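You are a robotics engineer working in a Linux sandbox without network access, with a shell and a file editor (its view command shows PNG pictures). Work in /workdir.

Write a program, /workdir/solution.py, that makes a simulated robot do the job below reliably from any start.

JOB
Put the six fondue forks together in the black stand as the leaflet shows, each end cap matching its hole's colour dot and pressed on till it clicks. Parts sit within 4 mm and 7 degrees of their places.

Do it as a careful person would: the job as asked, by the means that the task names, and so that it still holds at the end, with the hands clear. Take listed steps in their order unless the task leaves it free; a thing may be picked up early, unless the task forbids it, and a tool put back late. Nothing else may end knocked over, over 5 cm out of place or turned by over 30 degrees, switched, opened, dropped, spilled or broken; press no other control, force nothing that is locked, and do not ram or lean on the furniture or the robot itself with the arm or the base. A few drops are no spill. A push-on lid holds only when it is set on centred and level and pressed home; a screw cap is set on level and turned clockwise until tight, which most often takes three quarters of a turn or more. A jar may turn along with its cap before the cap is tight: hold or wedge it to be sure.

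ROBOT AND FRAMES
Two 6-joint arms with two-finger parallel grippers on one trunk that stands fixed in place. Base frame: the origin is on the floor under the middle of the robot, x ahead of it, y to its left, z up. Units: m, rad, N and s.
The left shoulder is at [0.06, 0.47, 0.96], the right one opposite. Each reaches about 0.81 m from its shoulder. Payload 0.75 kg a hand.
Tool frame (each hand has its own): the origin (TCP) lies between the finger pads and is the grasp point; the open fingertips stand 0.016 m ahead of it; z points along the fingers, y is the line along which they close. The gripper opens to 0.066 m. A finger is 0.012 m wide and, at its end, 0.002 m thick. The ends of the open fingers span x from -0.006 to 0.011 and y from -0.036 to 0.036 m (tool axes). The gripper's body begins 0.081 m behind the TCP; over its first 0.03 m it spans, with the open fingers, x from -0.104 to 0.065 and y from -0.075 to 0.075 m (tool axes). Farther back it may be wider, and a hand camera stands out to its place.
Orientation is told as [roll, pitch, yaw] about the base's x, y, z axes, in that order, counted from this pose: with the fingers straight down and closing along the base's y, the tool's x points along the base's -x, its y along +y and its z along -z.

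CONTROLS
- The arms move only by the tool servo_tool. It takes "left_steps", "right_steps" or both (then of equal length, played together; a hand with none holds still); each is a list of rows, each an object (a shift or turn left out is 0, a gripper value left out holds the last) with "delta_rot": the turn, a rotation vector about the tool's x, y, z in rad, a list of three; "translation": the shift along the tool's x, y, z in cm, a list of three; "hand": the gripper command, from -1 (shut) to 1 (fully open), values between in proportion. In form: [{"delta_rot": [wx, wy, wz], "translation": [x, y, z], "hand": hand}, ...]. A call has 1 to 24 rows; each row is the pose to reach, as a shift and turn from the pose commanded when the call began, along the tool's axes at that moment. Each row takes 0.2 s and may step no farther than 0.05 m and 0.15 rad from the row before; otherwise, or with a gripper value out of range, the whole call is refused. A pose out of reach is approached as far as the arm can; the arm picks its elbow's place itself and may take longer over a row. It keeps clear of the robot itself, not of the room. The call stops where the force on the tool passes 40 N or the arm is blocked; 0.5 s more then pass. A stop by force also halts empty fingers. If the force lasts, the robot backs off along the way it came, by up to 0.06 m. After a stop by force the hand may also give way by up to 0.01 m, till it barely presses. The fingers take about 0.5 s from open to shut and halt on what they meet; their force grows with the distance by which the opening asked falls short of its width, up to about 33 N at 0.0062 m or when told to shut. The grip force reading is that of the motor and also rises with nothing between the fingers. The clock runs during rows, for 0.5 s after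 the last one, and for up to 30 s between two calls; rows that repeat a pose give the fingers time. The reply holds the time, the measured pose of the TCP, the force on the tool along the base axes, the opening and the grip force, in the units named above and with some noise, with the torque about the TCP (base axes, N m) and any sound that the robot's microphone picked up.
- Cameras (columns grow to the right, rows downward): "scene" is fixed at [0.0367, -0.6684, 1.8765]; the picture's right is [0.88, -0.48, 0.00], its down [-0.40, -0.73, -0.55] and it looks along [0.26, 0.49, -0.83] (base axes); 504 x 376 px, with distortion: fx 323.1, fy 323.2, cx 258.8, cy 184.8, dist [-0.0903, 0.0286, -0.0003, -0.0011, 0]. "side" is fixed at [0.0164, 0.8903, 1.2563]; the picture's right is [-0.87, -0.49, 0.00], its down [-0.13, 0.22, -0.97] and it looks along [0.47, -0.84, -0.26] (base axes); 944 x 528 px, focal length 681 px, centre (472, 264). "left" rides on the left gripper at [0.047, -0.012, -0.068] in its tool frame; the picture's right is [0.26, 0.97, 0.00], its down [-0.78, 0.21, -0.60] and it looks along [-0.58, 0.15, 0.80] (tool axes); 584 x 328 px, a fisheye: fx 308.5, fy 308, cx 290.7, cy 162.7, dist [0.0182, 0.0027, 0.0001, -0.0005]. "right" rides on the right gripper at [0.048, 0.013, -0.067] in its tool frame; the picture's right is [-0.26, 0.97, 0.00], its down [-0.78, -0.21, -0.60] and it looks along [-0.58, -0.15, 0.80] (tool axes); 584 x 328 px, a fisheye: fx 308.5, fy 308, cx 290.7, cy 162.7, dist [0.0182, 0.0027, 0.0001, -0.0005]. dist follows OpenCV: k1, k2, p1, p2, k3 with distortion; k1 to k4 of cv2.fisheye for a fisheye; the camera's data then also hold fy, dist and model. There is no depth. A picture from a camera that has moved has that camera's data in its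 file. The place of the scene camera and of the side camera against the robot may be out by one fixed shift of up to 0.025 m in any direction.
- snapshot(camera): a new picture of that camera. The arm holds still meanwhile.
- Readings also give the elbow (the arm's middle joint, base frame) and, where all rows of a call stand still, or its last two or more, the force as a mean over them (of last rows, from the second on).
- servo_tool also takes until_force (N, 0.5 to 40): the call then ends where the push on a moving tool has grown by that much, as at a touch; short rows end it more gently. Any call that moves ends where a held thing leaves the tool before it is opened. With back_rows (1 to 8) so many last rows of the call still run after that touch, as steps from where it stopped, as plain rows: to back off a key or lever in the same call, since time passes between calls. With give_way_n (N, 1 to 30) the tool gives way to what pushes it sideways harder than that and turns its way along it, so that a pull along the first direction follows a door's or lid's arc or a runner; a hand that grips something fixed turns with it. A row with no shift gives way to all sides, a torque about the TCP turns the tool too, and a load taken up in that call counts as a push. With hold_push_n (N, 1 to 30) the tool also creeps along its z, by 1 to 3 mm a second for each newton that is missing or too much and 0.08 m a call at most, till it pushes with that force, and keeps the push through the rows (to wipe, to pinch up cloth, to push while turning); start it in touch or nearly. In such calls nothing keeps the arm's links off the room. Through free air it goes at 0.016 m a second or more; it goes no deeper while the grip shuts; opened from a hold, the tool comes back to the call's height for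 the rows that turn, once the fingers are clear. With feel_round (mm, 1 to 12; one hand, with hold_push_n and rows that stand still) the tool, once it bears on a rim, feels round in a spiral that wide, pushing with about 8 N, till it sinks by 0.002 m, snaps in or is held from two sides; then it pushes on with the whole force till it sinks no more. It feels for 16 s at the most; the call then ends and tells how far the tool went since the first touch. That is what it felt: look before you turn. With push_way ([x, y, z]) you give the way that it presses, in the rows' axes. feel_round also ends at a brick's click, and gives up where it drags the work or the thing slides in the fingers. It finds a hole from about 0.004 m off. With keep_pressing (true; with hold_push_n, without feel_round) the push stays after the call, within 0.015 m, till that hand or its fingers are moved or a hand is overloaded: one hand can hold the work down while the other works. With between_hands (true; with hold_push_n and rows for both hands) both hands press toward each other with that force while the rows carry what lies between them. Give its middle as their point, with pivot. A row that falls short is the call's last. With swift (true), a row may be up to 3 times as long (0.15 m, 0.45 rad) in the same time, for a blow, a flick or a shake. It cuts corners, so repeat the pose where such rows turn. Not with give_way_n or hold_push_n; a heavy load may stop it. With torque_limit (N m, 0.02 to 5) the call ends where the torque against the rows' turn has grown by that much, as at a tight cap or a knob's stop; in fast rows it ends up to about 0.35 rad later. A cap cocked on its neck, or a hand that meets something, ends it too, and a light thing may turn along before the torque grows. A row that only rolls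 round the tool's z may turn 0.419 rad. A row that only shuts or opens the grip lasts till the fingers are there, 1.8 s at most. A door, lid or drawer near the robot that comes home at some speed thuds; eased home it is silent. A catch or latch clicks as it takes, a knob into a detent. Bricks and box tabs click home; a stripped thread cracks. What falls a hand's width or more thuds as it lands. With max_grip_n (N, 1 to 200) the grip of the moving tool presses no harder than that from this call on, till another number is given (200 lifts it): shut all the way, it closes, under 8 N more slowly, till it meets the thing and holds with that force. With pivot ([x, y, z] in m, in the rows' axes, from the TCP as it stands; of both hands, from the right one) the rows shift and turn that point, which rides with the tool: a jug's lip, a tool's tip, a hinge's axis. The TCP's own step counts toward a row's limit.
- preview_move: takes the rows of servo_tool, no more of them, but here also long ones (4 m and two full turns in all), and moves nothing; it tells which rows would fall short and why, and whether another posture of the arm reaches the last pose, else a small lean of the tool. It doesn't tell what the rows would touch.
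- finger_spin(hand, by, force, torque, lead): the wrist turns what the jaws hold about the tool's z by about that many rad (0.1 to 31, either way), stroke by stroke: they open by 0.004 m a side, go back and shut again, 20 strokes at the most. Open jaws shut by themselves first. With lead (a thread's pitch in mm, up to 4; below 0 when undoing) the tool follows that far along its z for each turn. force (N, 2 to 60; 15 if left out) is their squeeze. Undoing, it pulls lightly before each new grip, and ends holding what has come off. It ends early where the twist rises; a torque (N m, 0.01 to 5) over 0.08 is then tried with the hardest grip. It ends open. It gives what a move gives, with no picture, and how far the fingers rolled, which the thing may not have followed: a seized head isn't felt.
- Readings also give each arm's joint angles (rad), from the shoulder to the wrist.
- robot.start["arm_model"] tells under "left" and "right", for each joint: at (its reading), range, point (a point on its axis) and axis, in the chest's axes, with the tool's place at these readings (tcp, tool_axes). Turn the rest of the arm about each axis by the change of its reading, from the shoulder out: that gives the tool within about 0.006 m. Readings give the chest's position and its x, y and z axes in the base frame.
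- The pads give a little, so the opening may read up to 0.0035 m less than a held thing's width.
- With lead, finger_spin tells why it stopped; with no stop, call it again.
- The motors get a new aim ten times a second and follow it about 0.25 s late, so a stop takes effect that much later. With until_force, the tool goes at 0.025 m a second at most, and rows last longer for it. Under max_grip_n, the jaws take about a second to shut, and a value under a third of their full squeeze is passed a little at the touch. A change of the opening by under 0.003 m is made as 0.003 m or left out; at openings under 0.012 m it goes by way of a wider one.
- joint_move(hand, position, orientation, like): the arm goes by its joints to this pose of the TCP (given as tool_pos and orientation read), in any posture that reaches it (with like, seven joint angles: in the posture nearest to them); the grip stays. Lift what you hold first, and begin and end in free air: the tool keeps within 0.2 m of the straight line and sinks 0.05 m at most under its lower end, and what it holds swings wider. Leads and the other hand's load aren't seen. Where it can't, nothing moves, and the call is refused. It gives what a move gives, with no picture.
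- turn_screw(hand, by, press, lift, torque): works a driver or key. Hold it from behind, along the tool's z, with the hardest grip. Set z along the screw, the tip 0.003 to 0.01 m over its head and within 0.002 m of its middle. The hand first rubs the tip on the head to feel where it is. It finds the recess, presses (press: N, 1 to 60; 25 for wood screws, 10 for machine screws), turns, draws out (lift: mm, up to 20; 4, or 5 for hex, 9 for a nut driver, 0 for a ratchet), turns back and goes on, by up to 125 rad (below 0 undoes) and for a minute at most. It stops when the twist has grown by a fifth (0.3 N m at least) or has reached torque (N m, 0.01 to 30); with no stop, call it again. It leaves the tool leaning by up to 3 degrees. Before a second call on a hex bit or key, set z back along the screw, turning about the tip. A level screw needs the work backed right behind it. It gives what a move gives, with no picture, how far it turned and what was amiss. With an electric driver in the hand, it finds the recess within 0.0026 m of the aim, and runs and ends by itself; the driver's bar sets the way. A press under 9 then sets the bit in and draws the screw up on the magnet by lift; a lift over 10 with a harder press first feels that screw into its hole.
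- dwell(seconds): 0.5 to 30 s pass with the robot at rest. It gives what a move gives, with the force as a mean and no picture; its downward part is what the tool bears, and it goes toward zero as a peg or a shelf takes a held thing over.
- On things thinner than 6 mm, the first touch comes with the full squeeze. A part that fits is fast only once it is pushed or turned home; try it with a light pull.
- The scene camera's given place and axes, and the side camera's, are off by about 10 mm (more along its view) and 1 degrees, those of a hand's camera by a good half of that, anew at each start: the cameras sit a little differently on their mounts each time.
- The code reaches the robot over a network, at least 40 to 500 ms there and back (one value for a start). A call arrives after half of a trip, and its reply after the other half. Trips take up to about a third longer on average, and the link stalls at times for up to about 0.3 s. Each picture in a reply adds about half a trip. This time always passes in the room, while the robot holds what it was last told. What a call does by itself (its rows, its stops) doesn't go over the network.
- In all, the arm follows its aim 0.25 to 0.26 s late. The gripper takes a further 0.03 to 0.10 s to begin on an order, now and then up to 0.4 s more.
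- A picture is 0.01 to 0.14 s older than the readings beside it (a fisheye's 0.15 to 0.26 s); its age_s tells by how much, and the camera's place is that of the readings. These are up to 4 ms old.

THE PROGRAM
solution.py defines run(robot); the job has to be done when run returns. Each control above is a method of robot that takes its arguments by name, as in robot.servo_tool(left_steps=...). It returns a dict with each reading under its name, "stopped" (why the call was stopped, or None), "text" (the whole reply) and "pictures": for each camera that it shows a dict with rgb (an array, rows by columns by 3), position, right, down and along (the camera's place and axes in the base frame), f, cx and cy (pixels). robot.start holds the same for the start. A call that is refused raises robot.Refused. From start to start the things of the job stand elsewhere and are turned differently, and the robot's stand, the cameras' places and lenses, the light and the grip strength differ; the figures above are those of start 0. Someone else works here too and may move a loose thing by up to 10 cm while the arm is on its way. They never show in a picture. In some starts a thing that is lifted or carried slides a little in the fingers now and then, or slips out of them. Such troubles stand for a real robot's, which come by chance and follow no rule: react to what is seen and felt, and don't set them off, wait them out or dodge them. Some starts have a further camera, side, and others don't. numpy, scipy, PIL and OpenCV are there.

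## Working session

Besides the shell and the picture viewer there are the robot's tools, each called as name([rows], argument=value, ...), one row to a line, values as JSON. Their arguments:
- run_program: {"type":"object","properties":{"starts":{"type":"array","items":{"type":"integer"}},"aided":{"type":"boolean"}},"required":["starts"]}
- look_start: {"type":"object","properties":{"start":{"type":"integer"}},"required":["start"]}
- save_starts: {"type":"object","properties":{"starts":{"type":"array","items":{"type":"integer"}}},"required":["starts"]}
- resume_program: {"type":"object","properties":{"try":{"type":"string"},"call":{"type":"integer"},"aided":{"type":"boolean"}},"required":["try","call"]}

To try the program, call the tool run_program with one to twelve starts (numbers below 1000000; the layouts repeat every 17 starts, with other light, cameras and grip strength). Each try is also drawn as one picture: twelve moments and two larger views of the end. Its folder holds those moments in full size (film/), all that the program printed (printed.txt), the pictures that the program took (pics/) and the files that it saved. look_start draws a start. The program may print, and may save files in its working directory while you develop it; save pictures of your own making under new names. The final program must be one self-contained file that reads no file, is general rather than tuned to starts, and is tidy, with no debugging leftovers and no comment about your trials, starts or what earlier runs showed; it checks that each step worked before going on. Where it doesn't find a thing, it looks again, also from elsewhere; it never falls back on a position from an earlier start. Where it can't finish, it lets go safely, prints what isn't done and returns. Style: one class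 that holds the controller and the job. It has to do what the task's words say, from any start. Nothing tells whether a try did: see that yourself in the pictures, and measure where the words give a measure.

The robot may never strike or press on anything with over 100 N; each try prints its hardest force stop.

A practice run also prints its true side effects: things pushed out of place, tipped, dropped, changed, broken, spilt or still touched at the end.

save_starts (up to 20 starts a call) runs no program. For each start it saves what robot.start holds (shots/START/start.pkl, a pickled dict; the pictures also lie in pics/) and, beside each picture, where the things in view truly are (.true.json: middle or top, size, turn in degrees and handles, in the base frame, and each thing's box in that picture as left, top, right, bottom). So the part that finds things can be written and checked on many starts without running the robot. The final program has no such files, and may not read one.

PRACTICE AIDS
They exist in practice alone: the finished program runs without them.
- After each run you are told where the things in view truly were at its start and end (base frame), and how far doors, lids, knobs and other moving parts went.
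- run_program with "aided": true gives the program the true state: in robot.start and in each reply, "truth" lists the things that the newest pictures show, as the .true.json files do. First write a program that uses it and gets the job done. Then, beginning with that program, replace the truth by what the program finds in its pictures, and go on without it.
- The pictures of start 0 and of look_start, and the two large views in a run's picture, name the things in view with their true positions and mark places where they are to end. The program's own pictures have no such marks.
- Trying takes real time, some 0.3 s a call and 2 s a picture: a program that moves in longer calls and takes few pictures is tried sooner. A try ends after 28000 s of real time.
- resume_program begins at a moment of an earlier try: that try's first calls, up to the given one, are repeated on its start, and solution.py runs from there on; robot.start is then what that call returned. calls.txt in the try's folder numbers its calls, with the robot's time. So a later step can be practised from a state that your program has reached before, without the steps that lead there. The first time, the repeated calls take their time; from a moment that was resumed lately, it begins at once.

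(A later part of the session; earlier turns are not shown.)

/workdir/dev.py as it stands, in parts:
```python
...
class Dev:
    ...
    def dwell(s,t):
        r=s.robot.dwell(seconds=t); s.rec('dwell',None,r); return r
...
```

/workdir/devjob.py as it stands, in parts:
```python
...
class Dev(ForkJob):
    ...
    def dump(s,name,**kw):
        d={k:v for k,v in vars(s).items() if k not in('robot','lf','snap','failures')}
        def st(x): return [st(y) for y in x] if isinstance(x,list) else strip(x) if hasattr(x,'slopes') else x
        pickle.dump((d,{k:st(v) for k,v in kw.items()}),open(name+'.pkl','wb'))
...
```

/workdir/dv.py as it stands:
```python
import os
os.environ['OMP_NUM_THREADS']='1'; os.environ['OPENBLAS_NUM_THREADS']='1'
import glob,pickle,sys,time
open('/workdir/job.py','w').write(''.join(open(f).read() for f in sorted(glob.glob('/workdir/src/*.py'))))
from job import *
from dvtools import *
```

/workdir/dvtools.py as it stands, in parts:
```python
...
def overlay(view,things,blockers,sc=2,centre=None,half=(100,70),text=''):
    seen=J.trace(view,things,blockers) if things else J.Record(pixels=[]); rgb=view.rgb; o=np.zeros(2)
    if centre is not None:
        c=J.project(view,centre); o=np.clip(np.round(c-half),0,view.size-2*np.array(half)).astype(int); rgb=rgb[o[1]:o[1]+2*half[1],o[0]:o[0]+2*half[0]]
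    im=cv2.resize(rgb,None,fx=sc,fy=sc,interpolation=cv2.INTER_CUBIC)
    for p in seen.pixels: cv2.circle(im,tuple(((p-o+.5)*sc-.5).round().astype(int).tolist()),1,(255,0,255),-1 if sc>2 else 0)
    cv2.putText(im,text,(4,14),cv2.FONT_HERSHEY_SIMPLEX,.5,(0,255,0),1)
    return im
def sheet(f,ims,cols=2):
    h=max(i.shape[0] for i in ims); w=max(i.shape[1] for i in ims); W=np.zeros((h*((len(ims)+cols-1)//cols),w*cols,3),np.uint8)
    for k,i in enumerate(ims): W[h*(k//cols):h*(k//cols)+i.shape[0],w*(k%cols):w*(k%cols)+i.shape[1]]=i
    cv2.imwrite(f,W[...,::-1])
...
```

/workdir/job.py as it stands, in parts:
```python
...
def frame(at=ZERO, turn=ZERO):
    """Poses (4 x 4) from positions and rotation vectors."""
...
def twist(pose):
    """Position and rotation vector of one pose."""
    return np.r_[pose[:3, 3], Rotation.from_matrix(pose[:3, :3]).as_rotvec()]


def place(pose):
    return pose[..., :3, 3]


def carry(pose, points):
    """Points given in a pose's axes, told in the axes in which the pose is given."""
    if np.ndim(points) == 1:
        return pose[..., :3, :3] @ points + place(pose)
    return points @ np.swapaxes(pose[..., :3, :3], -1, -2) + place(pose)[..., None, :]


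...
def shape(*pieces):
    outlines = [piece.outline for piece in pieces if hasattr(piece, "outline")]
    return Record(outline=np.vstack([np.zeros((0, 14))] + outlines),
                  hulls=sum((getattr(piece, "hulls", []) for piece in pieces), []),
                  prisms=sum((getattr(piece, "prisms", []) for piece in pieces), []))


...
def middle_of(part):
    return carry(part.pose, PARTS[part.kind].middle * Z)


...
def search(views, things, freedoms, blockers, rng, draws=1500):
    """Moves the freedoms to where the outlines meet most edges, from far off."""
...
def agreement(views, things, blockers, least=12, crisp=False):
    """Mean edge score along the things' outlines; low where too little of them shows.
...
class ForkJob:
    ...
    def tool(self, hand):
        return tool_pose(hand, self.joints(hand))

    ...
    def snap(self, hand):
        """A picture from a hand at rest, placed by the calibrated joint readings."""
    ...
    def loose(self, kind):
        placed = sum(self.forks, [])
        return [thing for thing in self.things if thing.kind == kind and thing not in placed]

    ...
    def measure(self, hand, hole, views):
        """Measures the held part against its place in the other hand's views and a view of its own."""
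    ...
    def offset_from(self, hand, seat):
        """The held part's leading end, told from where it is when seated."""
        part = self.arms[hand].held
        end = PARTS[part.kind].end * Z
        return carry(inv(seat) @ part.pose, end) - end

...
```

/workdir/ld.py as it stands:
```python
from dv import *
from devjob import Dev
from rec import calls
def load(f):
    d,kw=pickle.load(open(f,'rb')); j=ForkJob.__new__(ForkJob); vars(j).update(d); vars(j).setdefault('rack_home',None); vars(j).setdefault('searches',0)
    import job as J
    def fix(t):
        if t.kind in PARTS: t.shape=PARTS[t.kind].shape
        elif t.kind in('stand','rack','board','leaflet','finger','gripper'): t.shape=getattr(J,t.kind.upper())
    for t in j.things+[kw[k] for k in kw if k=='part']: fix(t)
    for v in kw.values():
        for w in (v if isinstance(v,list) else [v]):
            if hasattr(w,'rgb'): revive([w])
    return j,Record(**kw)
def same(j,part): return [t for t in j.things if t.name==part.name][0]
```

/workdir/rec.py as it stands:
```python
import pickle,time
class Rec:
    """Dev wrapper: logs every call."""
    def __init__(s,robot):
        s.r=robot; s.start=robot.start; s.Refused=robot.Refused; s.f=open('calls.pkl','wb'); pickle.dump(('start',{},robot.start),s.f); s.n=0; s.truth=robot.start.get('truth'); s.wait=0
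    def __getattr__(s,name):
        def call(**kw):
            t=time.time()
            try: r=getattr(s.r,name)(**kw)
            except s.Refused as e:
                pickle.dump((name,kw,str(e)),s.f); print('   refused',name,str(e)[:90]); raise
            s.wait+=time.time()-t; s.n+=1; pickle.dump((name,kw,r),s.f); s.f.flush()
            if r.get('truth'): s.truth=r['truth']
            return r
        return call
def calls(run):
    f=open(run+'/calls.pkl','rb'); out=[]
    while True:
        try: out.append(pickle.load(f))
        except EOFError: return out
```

```bash
cd /workdir; python3 - <<'E'
from dv import *
from rec import calls
C=calls('runs/024_start114')
print(C[3][2]['text']); print(C[4][2]['text'][-600:])
import glob
# durations against rows in the logged runs that are left
for run in ('runs/014_start8','runs/017_start24','runs/020_start38'):
    C=calls(run); t=0; out=[]
    for i,(n,kw,r) in enumerate(C):
        if isinstance(r,str) or 'time_s' not in r: continue
        if n=='servo_tool':
            rows=len(list(kw.values())[0]); out.append((round(r['time_s']-t-.2*rows,1),i,rows))
        t=r['time_s']
    print(run,sorted(out)[:5])
E
cat > solution.py <<'E'
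import sys; sys.path.insert(0,'/workdir')
from rec import calls
def run(robot):
    C=calls('/workdir/runs/024_start114')
    for n,kw,r in C[1:5]:
        if 'right_steps' in kw and len(kw['right_steps'])>10: print(robot.preview_move(**kw)['text'][:900])
        r=robot.servo_tool(**kw)
E
```

```text
time_s: 807.1
left_tool_pos: [0.2749, 0.4708, 1.2685]
left_orientation: [-0.021, -0.607, 0.028]
left_wrist_force: [-1.7, -2.5, -4.5]
left_torque: [0.0, 0.07, 0.09]
left_gripper_width: 0.0191
left_gripper_force: 0.0
left_joint angles: [-0.019, -0.625, 0.0, 1.491, 0.016, 1.67, 0.009]
left_elbow: [-0.067, 0.4681, 1.238]
right_tool_pos: [-0.0859, 0.1788, 1.2071]
right_orientation: [1.23, -0.793, -0.096]
right_wrist_force: [4.8, -9.0, -4.3]
right_torque: [0.09, 0.01, 0.02]
right_gripper_width: 0.0191
right_gripper_force: 0.1
right_joint angles: [1.997, 0.627, 0.0, 0.654, -1.009, 0.923, 1.735]
right_elbow: [-0.0328, -0.2659, 1.1679]
right hand out of reach, approached as far as the arm can: row 14 (row 14: the arm would meet the robot's body; short by 0.037 m and 0.052 rad)
right joints allow a turn about the tool's z of: [1.222, -4.712]
chest position: [0.0, 0.0001, 0.9599]
chest axes: [[1.0, 0.0, 0.0], [0.0, 1.0, 0.0], [0.0, 0.0, 1.0]]
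 0.074, 1.0886]
right_orientation: [1.307, -0.895, 0.145]
right_wrist_force: [-3.0, 5.2, 0.5]
right_torque: [-0.08, -0.04, 0.04]
right_gripper_width: 0.0191
right_gripper_force: 0.1
right_joint angles: [1.819, 0.098, 0.0, 1.927, -2.293, 0.412, 3.047]
right_elbow: [0.038, -0.3841, 1.253]
right hand out of reach, approached as far as the arm can: row 9 (row 9: joint 6 at its end (1 is at the shoulder); short by 0.016 m and 0.052 rad)
right joints allow a turn about the tool's z of: [0.0, -6.109]
chest position: [0.0, 0.0001, 0.9599]
chest axes: [[1.0, 0.0, 0.0], [0.0, 1.0, 0.0], [0.0, 0.0, 1.0]]
runs/014_start8 [(0.7, 55, 1), (0.7, 113, 4), (0.7, 129, 2), (0.7, 135, 24), (0.7, 165, 2)]
runs/017_start24 [(0.7, 28, 8), (0.7, 31, 4), (0.7, 64, 10), (0.7, 91, 8), (0.7, 93, 4)]
runs/020_start38 [(0.8, 2, 1), (0.8, 54, 10), (0.8, 119, 4), (0.8, 168, 3), (0.8, 178, 9)]
```

resume_program(try="023_start114", call=329)

```text
start 114: the program ran to its end; ended at 809 s after 6 calls; force stops 0; side effects: none; picture: runs/025_start114/film.png
truly, at the start (base frame, m): fork stand middle [0.505, 0.116, 0.97], turned -85.0 degrees; fork stem middle [0.355, -0.157, 1.023], turned -70.0 degrees; fork handle middle [0.416, 0.193, 0.953], turned -91.0 degrees; fork stem middle [0.394, -0.143, 1.023], turned -70.0 degrees; fork handle middle [0.415, 0.151, 0.953], turned -91.0 degrees; fork stem middle [0.369, -0.195, 1.023], turned -70.0 degrees; fork handle middle [0.414, 0.109, 0.953], turned -91.0 degrees; fork stem middle [0.408, -0.18, 1.023], turned -70.0 degrees; fork handle middle [0.412, 0.067, 0.953], turned -91.0 degrees; fork stem middle [0.382, -0.232, 1.023], turned -70.0 degrees; fork handle middle [0.411, 0.025, 0.953], turned -91.0 degrees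; fork stem middle [0.422, -0.218, 1.023], turned -70.0 degrees; fork handle middle [0.41, -0.017, 0.953], turned -91.0 degrees; end cap middle [0.367, 0.068, 0.92], turned -91.0 degrees; end cap middle [0.364, -0.015, 0.92], turned -91.0 degrees; end cap middle [0.309, 0.193, 0.908], turned -175.0 degrees
truly, at the end (base frame, m): fork stand middle [0.505, 0.116, 0.97], turned -85.0 degrees; fork stem middle [0.511, 0.054, 1.033], turned -1.0 degrees; fork handle middle [0.416, 0.193, 0.953], turned -91.0 degrees; fork stem middle [0.503, 0.137, 1.033], turned -49.0 degrees; fork handle middle [0.415, 0.151, 0.953], turned -91.0 degrees; fork stem middle [0.5, 0.179, 1.033], turned -31.0 degrees; fork handle middle [0.414, 0.109, 0.953], turned -91.0 degrees; fork stem middle [0.496, 0.221, 1.033], turned 3.0 degrees; fork handle middle [0.412, 0.067, 0.953], turned -91.0 degrees; fork stem middle [0.515, 0.012, 1.033], turned -52.0 degrees; fork handle middle [0.411, 0.025, 0.953], turned -91.0 degrees; fork stem middle [0.422, -0.219, 1.023], turned -70.0 degrees; fork handle middle [0.41, -0.017, 0.953], turned -91.0 degrees; end cap middle [0.367, 0.068, 0.92], turned -91.0 degrees; end cap middle [0.364, -0.015, 0.92], turned -91.0 degrees; end cap middle [0.309, 0.193, 0.908], turned -175.0 degrees
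right hand would fall short: row 14, 15, 16 (row 14: the arm would meet the robot's body; short by 0.037 m and 0.052 rad; another posture of the arm reaches the last pose)
right hand would fall short: row 9, 10, 11, 12, 13, 14, 15, 16, 17, 18, 19, 20, 21, 22, 23, 24 (row 9: joint 6 at its end (1 is at the shoulder); short by 0.016 m and 0.052 rad; no clear posture reaches the last pose from here; it does with the tool turned by [-0.017, 0.157, -0.209] rad about the base axes)
```

```bash
cd /workdir; sed -n 150,172p runs/021_start108/calls.txt | tr '\n' ';'; cat > solution.py <<'E'
import re,pickle
def run(robot):
    s=robot.start
    print([l[:200] for l in s['text'].split('\n') if not re.match(r'(left_|right_|chest)',l)],s['stopped'],s.get('heard'))
    print({k:s[k] for k in s if re.search('tool_pos|wrist_force|width',k)})
    r=robot.dwell(seconds=1); print(r.get('heard'))
    R=[robot.snapshot(camera=c) for c in ('left','right')]
    pickle.dump((s,r,R),open('state.pkl','wb'))
E
```

```text
150 394.7 s servo_tool;151 400.6 s servo_tool;152 403.2 s servo_tool;153 404.0 s joint_move;154 405.7 s dwell;155 405.8 s snapshot;156 408.8 s servo_tool;157 409.6 s joint_move;158 410.5 s joint_move;159 412.1 s servo_tool;160 417.6 s servo_tool;161 418.4 s servo_tool;162 424.0 s servo_tool;163 429.9 s servo_tool;164 431.3 s servo_tool;165 432.9 s servo_tool;166 433.7 s joint_move;167 436.4 s servo_tool;168 441.3 s servo_tool;169 443.0 s servo_tool;170 444.6 s dwell;171 444.7 s snapshot;172 451.4 s servo_tool;
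```

resume_program(try="022_start116", call=648, aided=true)

```text
start 116: the program ran to its end; ended at 1427 s after 3 calls; force stops 0; side effects: ff cap black is still touched; picture: runs/026_start116/film.png
truly, at the start (base frame, m): fork stand middle [0.506, 0.111, 0.97], turned -80.0 degrees; fork stem middle [0.372, -0.146, 1.023], turned -87.0 degrees; fork handle middle [0.405, 0.207, 0.953], turned -90.0 degrees; fork stem middle [0.414, -0.144, 1.023], turned -87.0 degrees; fork handle middle [0.405, 0.165, 0.953], turned -90.0 degrees; fork stem middle [0.374, -0.186, 1.023], turned -87.0 degrees; fork handle middle [0.404, 0.123, 0.953], turned -90.0 degrees; fork stem middle [0.416, -0.184, 1.023], turned -87.0 degrees; fork handle middle [0.404, 0.081, 0.953], turned -90.0 degrees; fork stem middle [0.376, -0.226, 1.023], turned -87.0 degrees; fork handle middle [0.404, 0.039, 0.953], turned -90.0 degrees; fork stem middle [0.418, -0.224, 1.023], turned -87.0 degrees; fork handle middle [0.404, -0.003, 0.953], turned -90.0 degrees; end cap middle [0.358, 0.081, 0.92], turned -90.0 degrees; end cap middle [0.358, -0.003, 0.92], turned -90.0 degrees; end cap middle [0.318, 0.235, 0.908], turned 80.0 degrees
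truly, at the end (base frame, m): fork stand middle [0.506, 0.111, 0.97], turned -80.0 degrees; fork stem middle [0.503, 0.132, 1.033], turned -12.0 degrees; fork handle middle [0.518, 0.048, 1.093], turned -78.0 degrees; fork stem middle [0.496, 0.173, 1.033], turned -41.0 degrees; fork handle middle [0.51, 0.09, 1.093], turned -72.0 degrees; fork stem middle [0.517, 0.049, 1.033], turned -42.0 degrees; fork handle middle [0.504, 0.132, 1.093], turned -68.0 degrees; fork stem middle [0.51, 0.09, 1.033], turned -51.0 degrees; fork handle middle [0.497, 0.173, 1.093], turned -26.0 degrees; fork stem middle [0.524, 0.008, 1.033], turned -54.0 degrees; fork handle middle [0.489, 0.215, 1.093], turned -56.0 degrees; fork stem middle [0.489, 0.215, 1.033], turned -44.0 degrees; fork handle middle [0.525, 0.007, 1.093], turned -54.0 degrees; end cap middle [0.318, 0.235, 0.908], turned 80.0 degrees; end cap middle [0.517, 0.049, 1.143], turned -91.0 degrees; end cap middle [0.526, 0.006, 1.143], turned -169.0 degrees
['time_s: 1425.2', "left joints allow a turn about the tool's z of: [2.443, -3.491]", 'heard: snap'] None snap
{'left_tool_pos': [0.5229, 0.0064, 1.1527], 'left_wrist_force': [-0.9, -1.0, -1.2], 'left_gripper_width': 0.0135, 'right_tool_pos': [0.4189, -0.0557, 1.1815], 'right_wrist_force': [-3.2, -7.4, -4.2], 'right_gripper_width': 0.0658}
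None
```

resume_program(try="022_start114", call=468, aided=true)

```text
start 114: the program ran to its end; ended at 1114 s after 3 calls; force stops 0; side effects: ff handle5 is still touched; picture: runs/027_start114/film.png
truly, at the start (base frame, m): fork stand middle [0.505, 0.116, 0.97], turned -85.0 degrees; fork stem middle [0.355, -0.157, 1.023], turned -70.0 degrees; fork handle middle [0.416, 0.193, 0.953], turned -91.0 degrees; fork stem middle [0.394, -0.143, 1.023], turned -70.0 degrees; fork handle middle [0.415, 0.151, 0.953], turned -91.0 degrees; fork stem middle [0.369, -0.195, 1.023], turned -70.0 degrees; fork handle middle [0.414, 0.109, 0.953], turned -91.0 degrees; fork stem middle [0.408, -0.18, 1.023], turned -70.0 degrees; fork handle middle [0.412, 0.067, 0.953], turned -91.0 degrees; fork stem middle [0.382, -0.232, 1.023], turned -70.0 degrees; fork handle middle [0.411, 0.025, 0.953], turned -91.0 degrees; fork stem middle [0.422, -0.218, 1.023], turned -70.0 degrees; fork handle middle [0.41, -0.017, 0.953], turned -91.0 degrees; end cap middle [0.367, 0.068, 0.92], turned -91.0 degrees; end cap middle [0.364, -0.015, 0.92], turned -91.0 degrees; end cap middle [0.309, 0.193, 0.908], turned -175.0 degrees
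truly, at the end (base frame, m): fork stand middle [0.505, 0.116, 0.97], turned -85.0 degrees; fork stem middle [0.511, 0.054, 1.033], turned 0.0 degrees; fork handle middle [0.512, 0.053, 1.093], turned -72.0 degrees; fork stem middle [0.503, 0.137, 1.033], turned -50.0 degrees; fork handle middle [0.507, 0.095, 1.093], turned -77.0 degrees; fork stem middle [0.5, 0.179, 1.033], turned -32.0 degrees; fork handle middle [0.414, 0.109, 0.953], turned -92.0 degrees; fork stem middle [0.496, 0.221, 1.033], turned 4.0 degrees; fork handle middle [0.413, 0.067, 0.953], turned -92.0 degrees; fork stem middle [0.515, 0.012, 1.033], turned -53.0 degrees; fork handle middle [0.411, 0.025, 0.953], turned -92.0 degrees; fork stem middle [0.507, 0.095, 1.033], turned -107.0 degrees; fork handle middle [0.509, 0.011, 1.187], turned -7.0 degrees; end cap middle [0.367, 0.068, 0.92], turned -92.0 degrees; end cap middle [0.364, -0.016, 0.92], turned -92.0 degrees; end cap middle [0.309, 0.193, 0.908], turned -175.0 degrees
['time_s: 1111.3'] None None
{'left_tool_pos': [0.3707, -0.0157, 1.2033], 'left_wrist_force': [-2.7, 7.9, -5.2], 'left_gripper_width': 0.0659, 'right_tool_pos': [0.5063, 0.0061, 1.2282], 'right_wrist_force': [6.2, 4.6, 1.3], 'right_gripper_width': 0.0129}
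None
```

```bash
cd /workdir; cat > solution.py <<'E'
import re,pickle
def run(robot):
    s=robot.start
    print([l[:200] for l in s['text'].split('\n') if not re.match(r'(left_|right_|chest)',l)],s['stopped'],s.get('heard'),{k:s[k] for k in s if re.search('tool_pos|width',k)})
    pickle.dump((s,robot.dwell(seconds=0.5)),open('state.pkl','wb'))
E
```

```text
(no output)
```

resume_program(try="022_start114", call=455, aided=true)

```text
start 114: the program ran to its end; ended at 1096 s after 1 calls; force stops 0; side effects: ff handle5 is still touched; picture: runs/028_start114/film.png
truly, at the start (base frame, m): fork stand middle [0.505, 0.116, 0.97], turned -85.0 degrees; fork stem middle [0.355, -0.157, 1.023], turned -70.0 degrees; fork handle middle [0.416, 0.193, 0.953], turned -91.0 degrees; fork stem middle [0.394, -0.143, 1.023], turned -70.0 degrees; fork handle middle [0.415, 0.151, 0.953], turned -91.0 degrees; fork stem middle [0.369, -0.195, 1.023], turned -70.0 degrees; fork handle middle [0.414, 0.109, 0.953], turned -91.0 degrees; fork stem middle [0.408, -0.18, 1.023], turned -70.0 degrees; fork handle middle [0.412, 0.067, 0.953], turned -91.0 degrees; fork stem middle [0.382, -0.232, 1.023], turned -70.0 degrees; fork handle middle [0.411, 0.025, 0.953], turned -91.0 degrees; fork stem middle [0.422, -0.218, 1.023], turned -70.0 degrees; fork handle middle [0.41, -0.017, 0.953], turned -91.0 degrees; end cap middle [0.367, 0.068, 0.92], turned -91.0 degrees; end cap middle [0.364, -0.015, 0.92], turned -91.0 degrees; end cap middle [0.309, 0.193, 0.908], turned -175.0 degrees
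truly, at the end (base frame, m): fork stand middle [0.505, 0.116, 0.97], turned -85.0 degrees; fork stem middle [0.511, 0.054, 1.033], turned 0.0 degrees; fork handle middle [0.512, 0.053, 1.093], turned -72.0 degrees; fork stem middle [0.503, 0.137, 1.033], turned -50.0 degrees; fork handle middle [0.507, 0.095, 1.093], turned -77.0 degrees; fork stem middle [0.5, 0.179, 1.033], turned -32.0 degrees; fork handle middle [0.414, 0.109, 0.953], turned -92.0 degrees; fork stem middle [0.496, 0.221, 1.033], turned 4.0 degrees; fork handle middle [0.413, 0.067, 0.953], turned -92.0 degrees; fork stem middle [0.515, 0.012, 1.033], turned -53.0 degrees; fork handle middle [0.411, 0.025, 0.953], turned -92.0 degrees; fork stem middle [0.507, 0.095, 1.033], turned -107.0 degrees; fork handle middle [0.513, 0.012, 1.2], turned -7.0 degrees; end cap middle [0.367, 0.068, 0.92], turned -92.0 degrees; end cap middle [0.364, -0.016, 0.92], turned -92.0 degrees; end cap middle [0.309, 0.193, 0.908], turned -175.0 degrees
['taken'] None None {'left_tool_pos': [0.4546, 0.046, 1.1777], 'left_gripper_width': 0.0659, 'right_tool_pos': [0.5103, 0.0069, 1.2406], 'right_gripper_width': 0.0129}
```

resume_program(try="022_start114", call=458, aided=true)

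```text
start 114: the program ran to its end; ended at 1102 s after 1 calls; force stops 0; side effects: ff handle5 is still touched; picture: runs/029_start114/film.png
truly, at the start (base frame, m): fork stand middle [0.505, 0.116, 0.97], turned -85.0 degrees; fork stem middle [0.355, -0.157, 1.023], turned -70.0 degrees; fork handle middle [0.416, 0.193, 0.953], turned -91.0 degrees; fork stem middle [0.394, -0.143, 1.023], turned -70.0 degrees; fork handle middle [0.415, 0.151, 0.953], turned -91.0 degrees; fork stem middle [0.369, -0.195, 1.023], turned -70.0 degrees; fork handle middle [0.414, 0.109, 0.953], turned -91.0 degrees; fork stem middle [0.408, -0.18, 1.023], turned -70.0 degrees; fork handle middle [0.412, 0.067, 0.953], turned -91.0 degrees; fork stem middle [0.382, -0.232, 1.023], turned -70.0 degrees; fork handle middle [0.411, 0.025, 0.953], turned -91.0 degrees; fork stem middle [0.422, -0.218, 1.023], turned -70.0 degrees; fork handle middle [0.41, -0.017, 0.953], turned -91.0 degrees; end cap middle [0.367, 0.068, 0.92], turned -91.0 degrees; end cap middle [0.364, -0.015, 0.92], turned -91.0 degrees; end cap middle [0.309, 0.193, 0.908], turned -175.0 degrees
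truly, at the end (base frame, m): fork stand middle [0.505, 0.116, 0.97], turned -85.0 degrees; fork stem middle [0.511, 0.054, 1.033], turned 0.0 degrees; fork handle middle [0.512, 0.053, 1.093], turned -72.0 degrees; fork stem middle [0.503, 0.137, 1.033], turned -50.0 degrees; fork handle middle [0.507, 0.095, 1.093], turned -77.0 degrees; fork stem middle [0.5, 0.179, 1.033], turned -32.0 degrees; fork handle middle [0.414, 0.109, 0.953], turned -92.0 degrees; fork stem middle [0.496, 0.221, 1.033], turned 4.0 degrees; fork handle middle [0.413, 0.067, 0.953], turned -92.0 degrees; fork stem middle [0.515, 0.012, 1.033], turned -53.0 degrees; fork handle middle [0.411, 0.025, 0.953], turned -92.0 degrees; fork stem middle [0.507, 0.095, 1.033], turned -107.0 degrees; fork handle middle [0.513, 0.012, 1.2], turned -7.0 degrees; end cap middle [0.367, 0.068, 0.92], turned -92.0 degrees; end cap middle [0.364, -0.016, 0.92], turned -92.0 degrees; end cap middle [0.309, 0.193, 0.908], turned -175.0 degrees
['taken'] None None {'left_tool_pos': [0.3707, -0.0157, 1.2034], 'left_gripper_width': 0.0659, 'right_tool_pos': [0.5103, 0.0069, 1.2406], 'right_gripper_width': 0.0129}
```

resume_program(try="021_start108", call=163, aided=true)

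```text
start 108: the program ran to its end; ended at 431 s after 1 calls; force stops 0; side effects: none; picture: runs/030_start108/film.png
truly, at the start (base frame, m): fork stand middle [0.574, 0.159, 0.97], turned -91.0 degrees; fork stem middle [0.402, -0.069, 1.023], turned -104.0 degrees; fork handle middle [0.445, 0.281, 0.953], turned -92.0 degrees; fork stem middle [0.443, -0.079, 1.023], turned -104.0 degrees; fork handle middle [0.443, 0.239, 0.953], turned -92.0 degrees; fork stem middle [0.393, -0.108, 1.023], turned -104.0 degrees; fork handle middle [0.442, 0.197, 0.953], turned -92.0 degrees; fork stem middle [0.433, -0.118, 1.023], turned -104.0 degrees; fork handle middle [0.44, 0.155, 0.953], turned -92.0 degrees; fork stem middle [0.383, -0.146, 1.023], turned -104.0 degrees; fork handle middle [0.439, 0.113, 0.953], turned -92.0 degrees; fork stem middle [0.424, -0.157, 1.023], turned -104.0 degrees; fork handle middle [0.438, 0.071, 0.953], turned -92.0 degrees; end cap middle [0.395, 0.157, 0.92], turned -92.0 degrees; end cap middle [0.56, -0.046, 0.908], turned 134.0 degrees; end cap middle [0.362, 0.339, 0.908], turned -44.0 degrees
truly, at the end (base frame, m): fork stand middle [0.574, 0.159, 0.97], turned -91.0 degrees; fork stem middle [0.572, 0.054, 1.033], turned -22.0 degrees; fork handle middle [0.444, 0.281, 0.953], turned -92.0 degrees; fork stem middle [0.528, 0.265, 0.998], turned -71.0 degrees; fork handle middle [0.442, 0.239, 0.953], turned -92.0 degrees; fork stem middle [0.573, 0.095, 1.033], turned -31.0 degrees; fork handle middle [0.441, 0.197, 0.953], turned -92.0 degrees; fork stem middle [0.433, -0.118, 1.023], turned -104.0 degrees; fork handle middle [0.44, 0.155, 0.953], turned -92.0 degrees; fork stem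 middle [0.383, -0.146, 1.023], turned -104.0 degrees; fork handle middle [0.439, 0.113, 0.953], turned -92.0 degrees; fork stem middle [0.424, -0.157, 1.023], turned -104.0 degrees; fork handle middle [0.438, 0.071, 0.953], turned -92.0 degrees; end cap middle [0.394, 0.157, 0.92], turned -92.0 degrees; end cap middle [0.56, -0.046, 0.908], turned 134.0 degrees; end cap middle [0.362, 0.339, 0.908], turned -44.0 degrees
['time_s: 429.9', "left joints allow a turn about the tool's z of: [4.538, -1.396]", 'heard: thud', 'stopped in row 23 (left hand): the held thing left the tool; the commanded pose is now the measured one'] stopped in row 23 (left hand): the held thing left the tool; the commanded pose is now the measured one thud {'left_tool_pos': [0.5543, 0.2435, 1.2586], 'left_gripper_width': 0.0, 'right_tool_pos': [0.2657, -0.4605, 1.2726], 'right_gripper_width': 0.0659}
```

```bash
cd /workdir; cp t1.jpg keep/s114_sheet.jpg; cat > t44.py <<'E'
from ld import *
import copy
def build():
    j,_=load('runs/023_start114/w17.pkl')
    S=[pickle.load(open('runs/%s_start114/state.pkl'%r,'rb')) for r in ('028','029')]
    for t in j.loose('stem'): t.pose=j.seat('stem',3); j.forks[3].append(t)
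    H=j.loose('handle')
    for t,h in ((H[0],4),(H[1],3)): t.pose=j.seat('handle',h); j.forks[h].append(t)
    part=H[5]; arm=j.arms['right']; j.reading=S[0][1]
    seat=j.seat('handle',5); above=frame((PARTS['handle'].depth+HOVER)*Z)@seat
    P=np.concatenate([g.poses.reshape(-1,4,4) for g in PARTS['handle'].grips]); tool=j.tool('right')
    e=[norm(twist(inv(tool)@above@p)*(1,1,1,.1,.1,.1)) for p in P]; g=P[np.argmin(e)]
    arm.held,arm.in_hand=part,inv(g)
    class R:
        def dwell(s,seconds): return s.r
        def snapshot(s,camera): return {'pictures':{camera:s.p},'stopped':None}
    j.robot=R(); V=[]
    for s,r in S:
        j.robot.r,j.robot.p=r,s['pictures']['left']; V.append(j.snap('left'))
    own=dict(pickle.load(open('runs/027_start114/state.pkl','rb'))[2][1]['pictures']['right'])
    own['rgb']=cv2.imread('keep/s114_sheet.jpg')[328:656,584:,::-1].copy(); j.robot.p=own
    return j,V,part,min(e)
if __name__=='__main__':
    for seed in range(5):
        j,V,part,e=build(); j.rng=np.random.default_rng(seed); b=j.offset_from('right',j.seat('handle',5))
        own=j.measure('right',5,V); print(e,b*1000,j.offset_from('right',j.seat('handle',5))*1000,(middle_of(part)-place(j.seat('stem',5)))*1000,[round(agreement([v],[part],j.things),2) for v in V+[own]],np.arccos(part.pose[2,2])/DEG)
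    T=[t for t in j.things if len(t.shape.outline)]
    sheet('t.jpg',[overlay(v,T,j.things,3,carry(part.pose,20*MM*Z),(100,140)) for v in V+[own]],3)
    print([(t['centre'],t['tilt']) for t in j.reading['truth'] if t['centre'][1]<.02 and t['centre'][0]>.5])
E
python3 t44.py
```

```text
0.0023887801199037008 [ -2.     0.17 107.67] [ -0.58   4.21 106.61] [  3.73   1.23 158.96] [np.float64(0.59), np.float64(0.91), np.float64(0.72)] 0.41541703900282034
0.0023887801199037008 [ -2.     0.17 107.67] [ -0.55   3.99 106.59] [  3.6    1.25 158.94] [np.float64(0.6), np.float64(0.91), np.float64(0.72)] 0.4433609507254619
0.0023887801199037008 [ -2.     0.17 107.67] [ -0.57   4.23 106.6 ] [  3.78   1.22 158.95] [np.float64(0.59), np.float64(0.91), np.float64(0.72)] 0.4246400626061793
0.0023887801199037008 [ -2.     0.17 107.67] [ -0.61   4.3  106.58] [  3.8    1.24 158.94] [np.float64(0.59), np.float64(0.91), np.float64(0.71)] 0.4166528021811369
0.0023887801199037008 [ -2.     0.17 107.67] [ -0.53   4.03 106.59] [  3.6    1.24 158.94] [np.float64(0.6), np.float64(0.91), np.float64(0.72)] 0.47691371820672507
[([0.515, 0.012, 1.033], 0), ([0.513, 0.012, 1.2], 1)]
```

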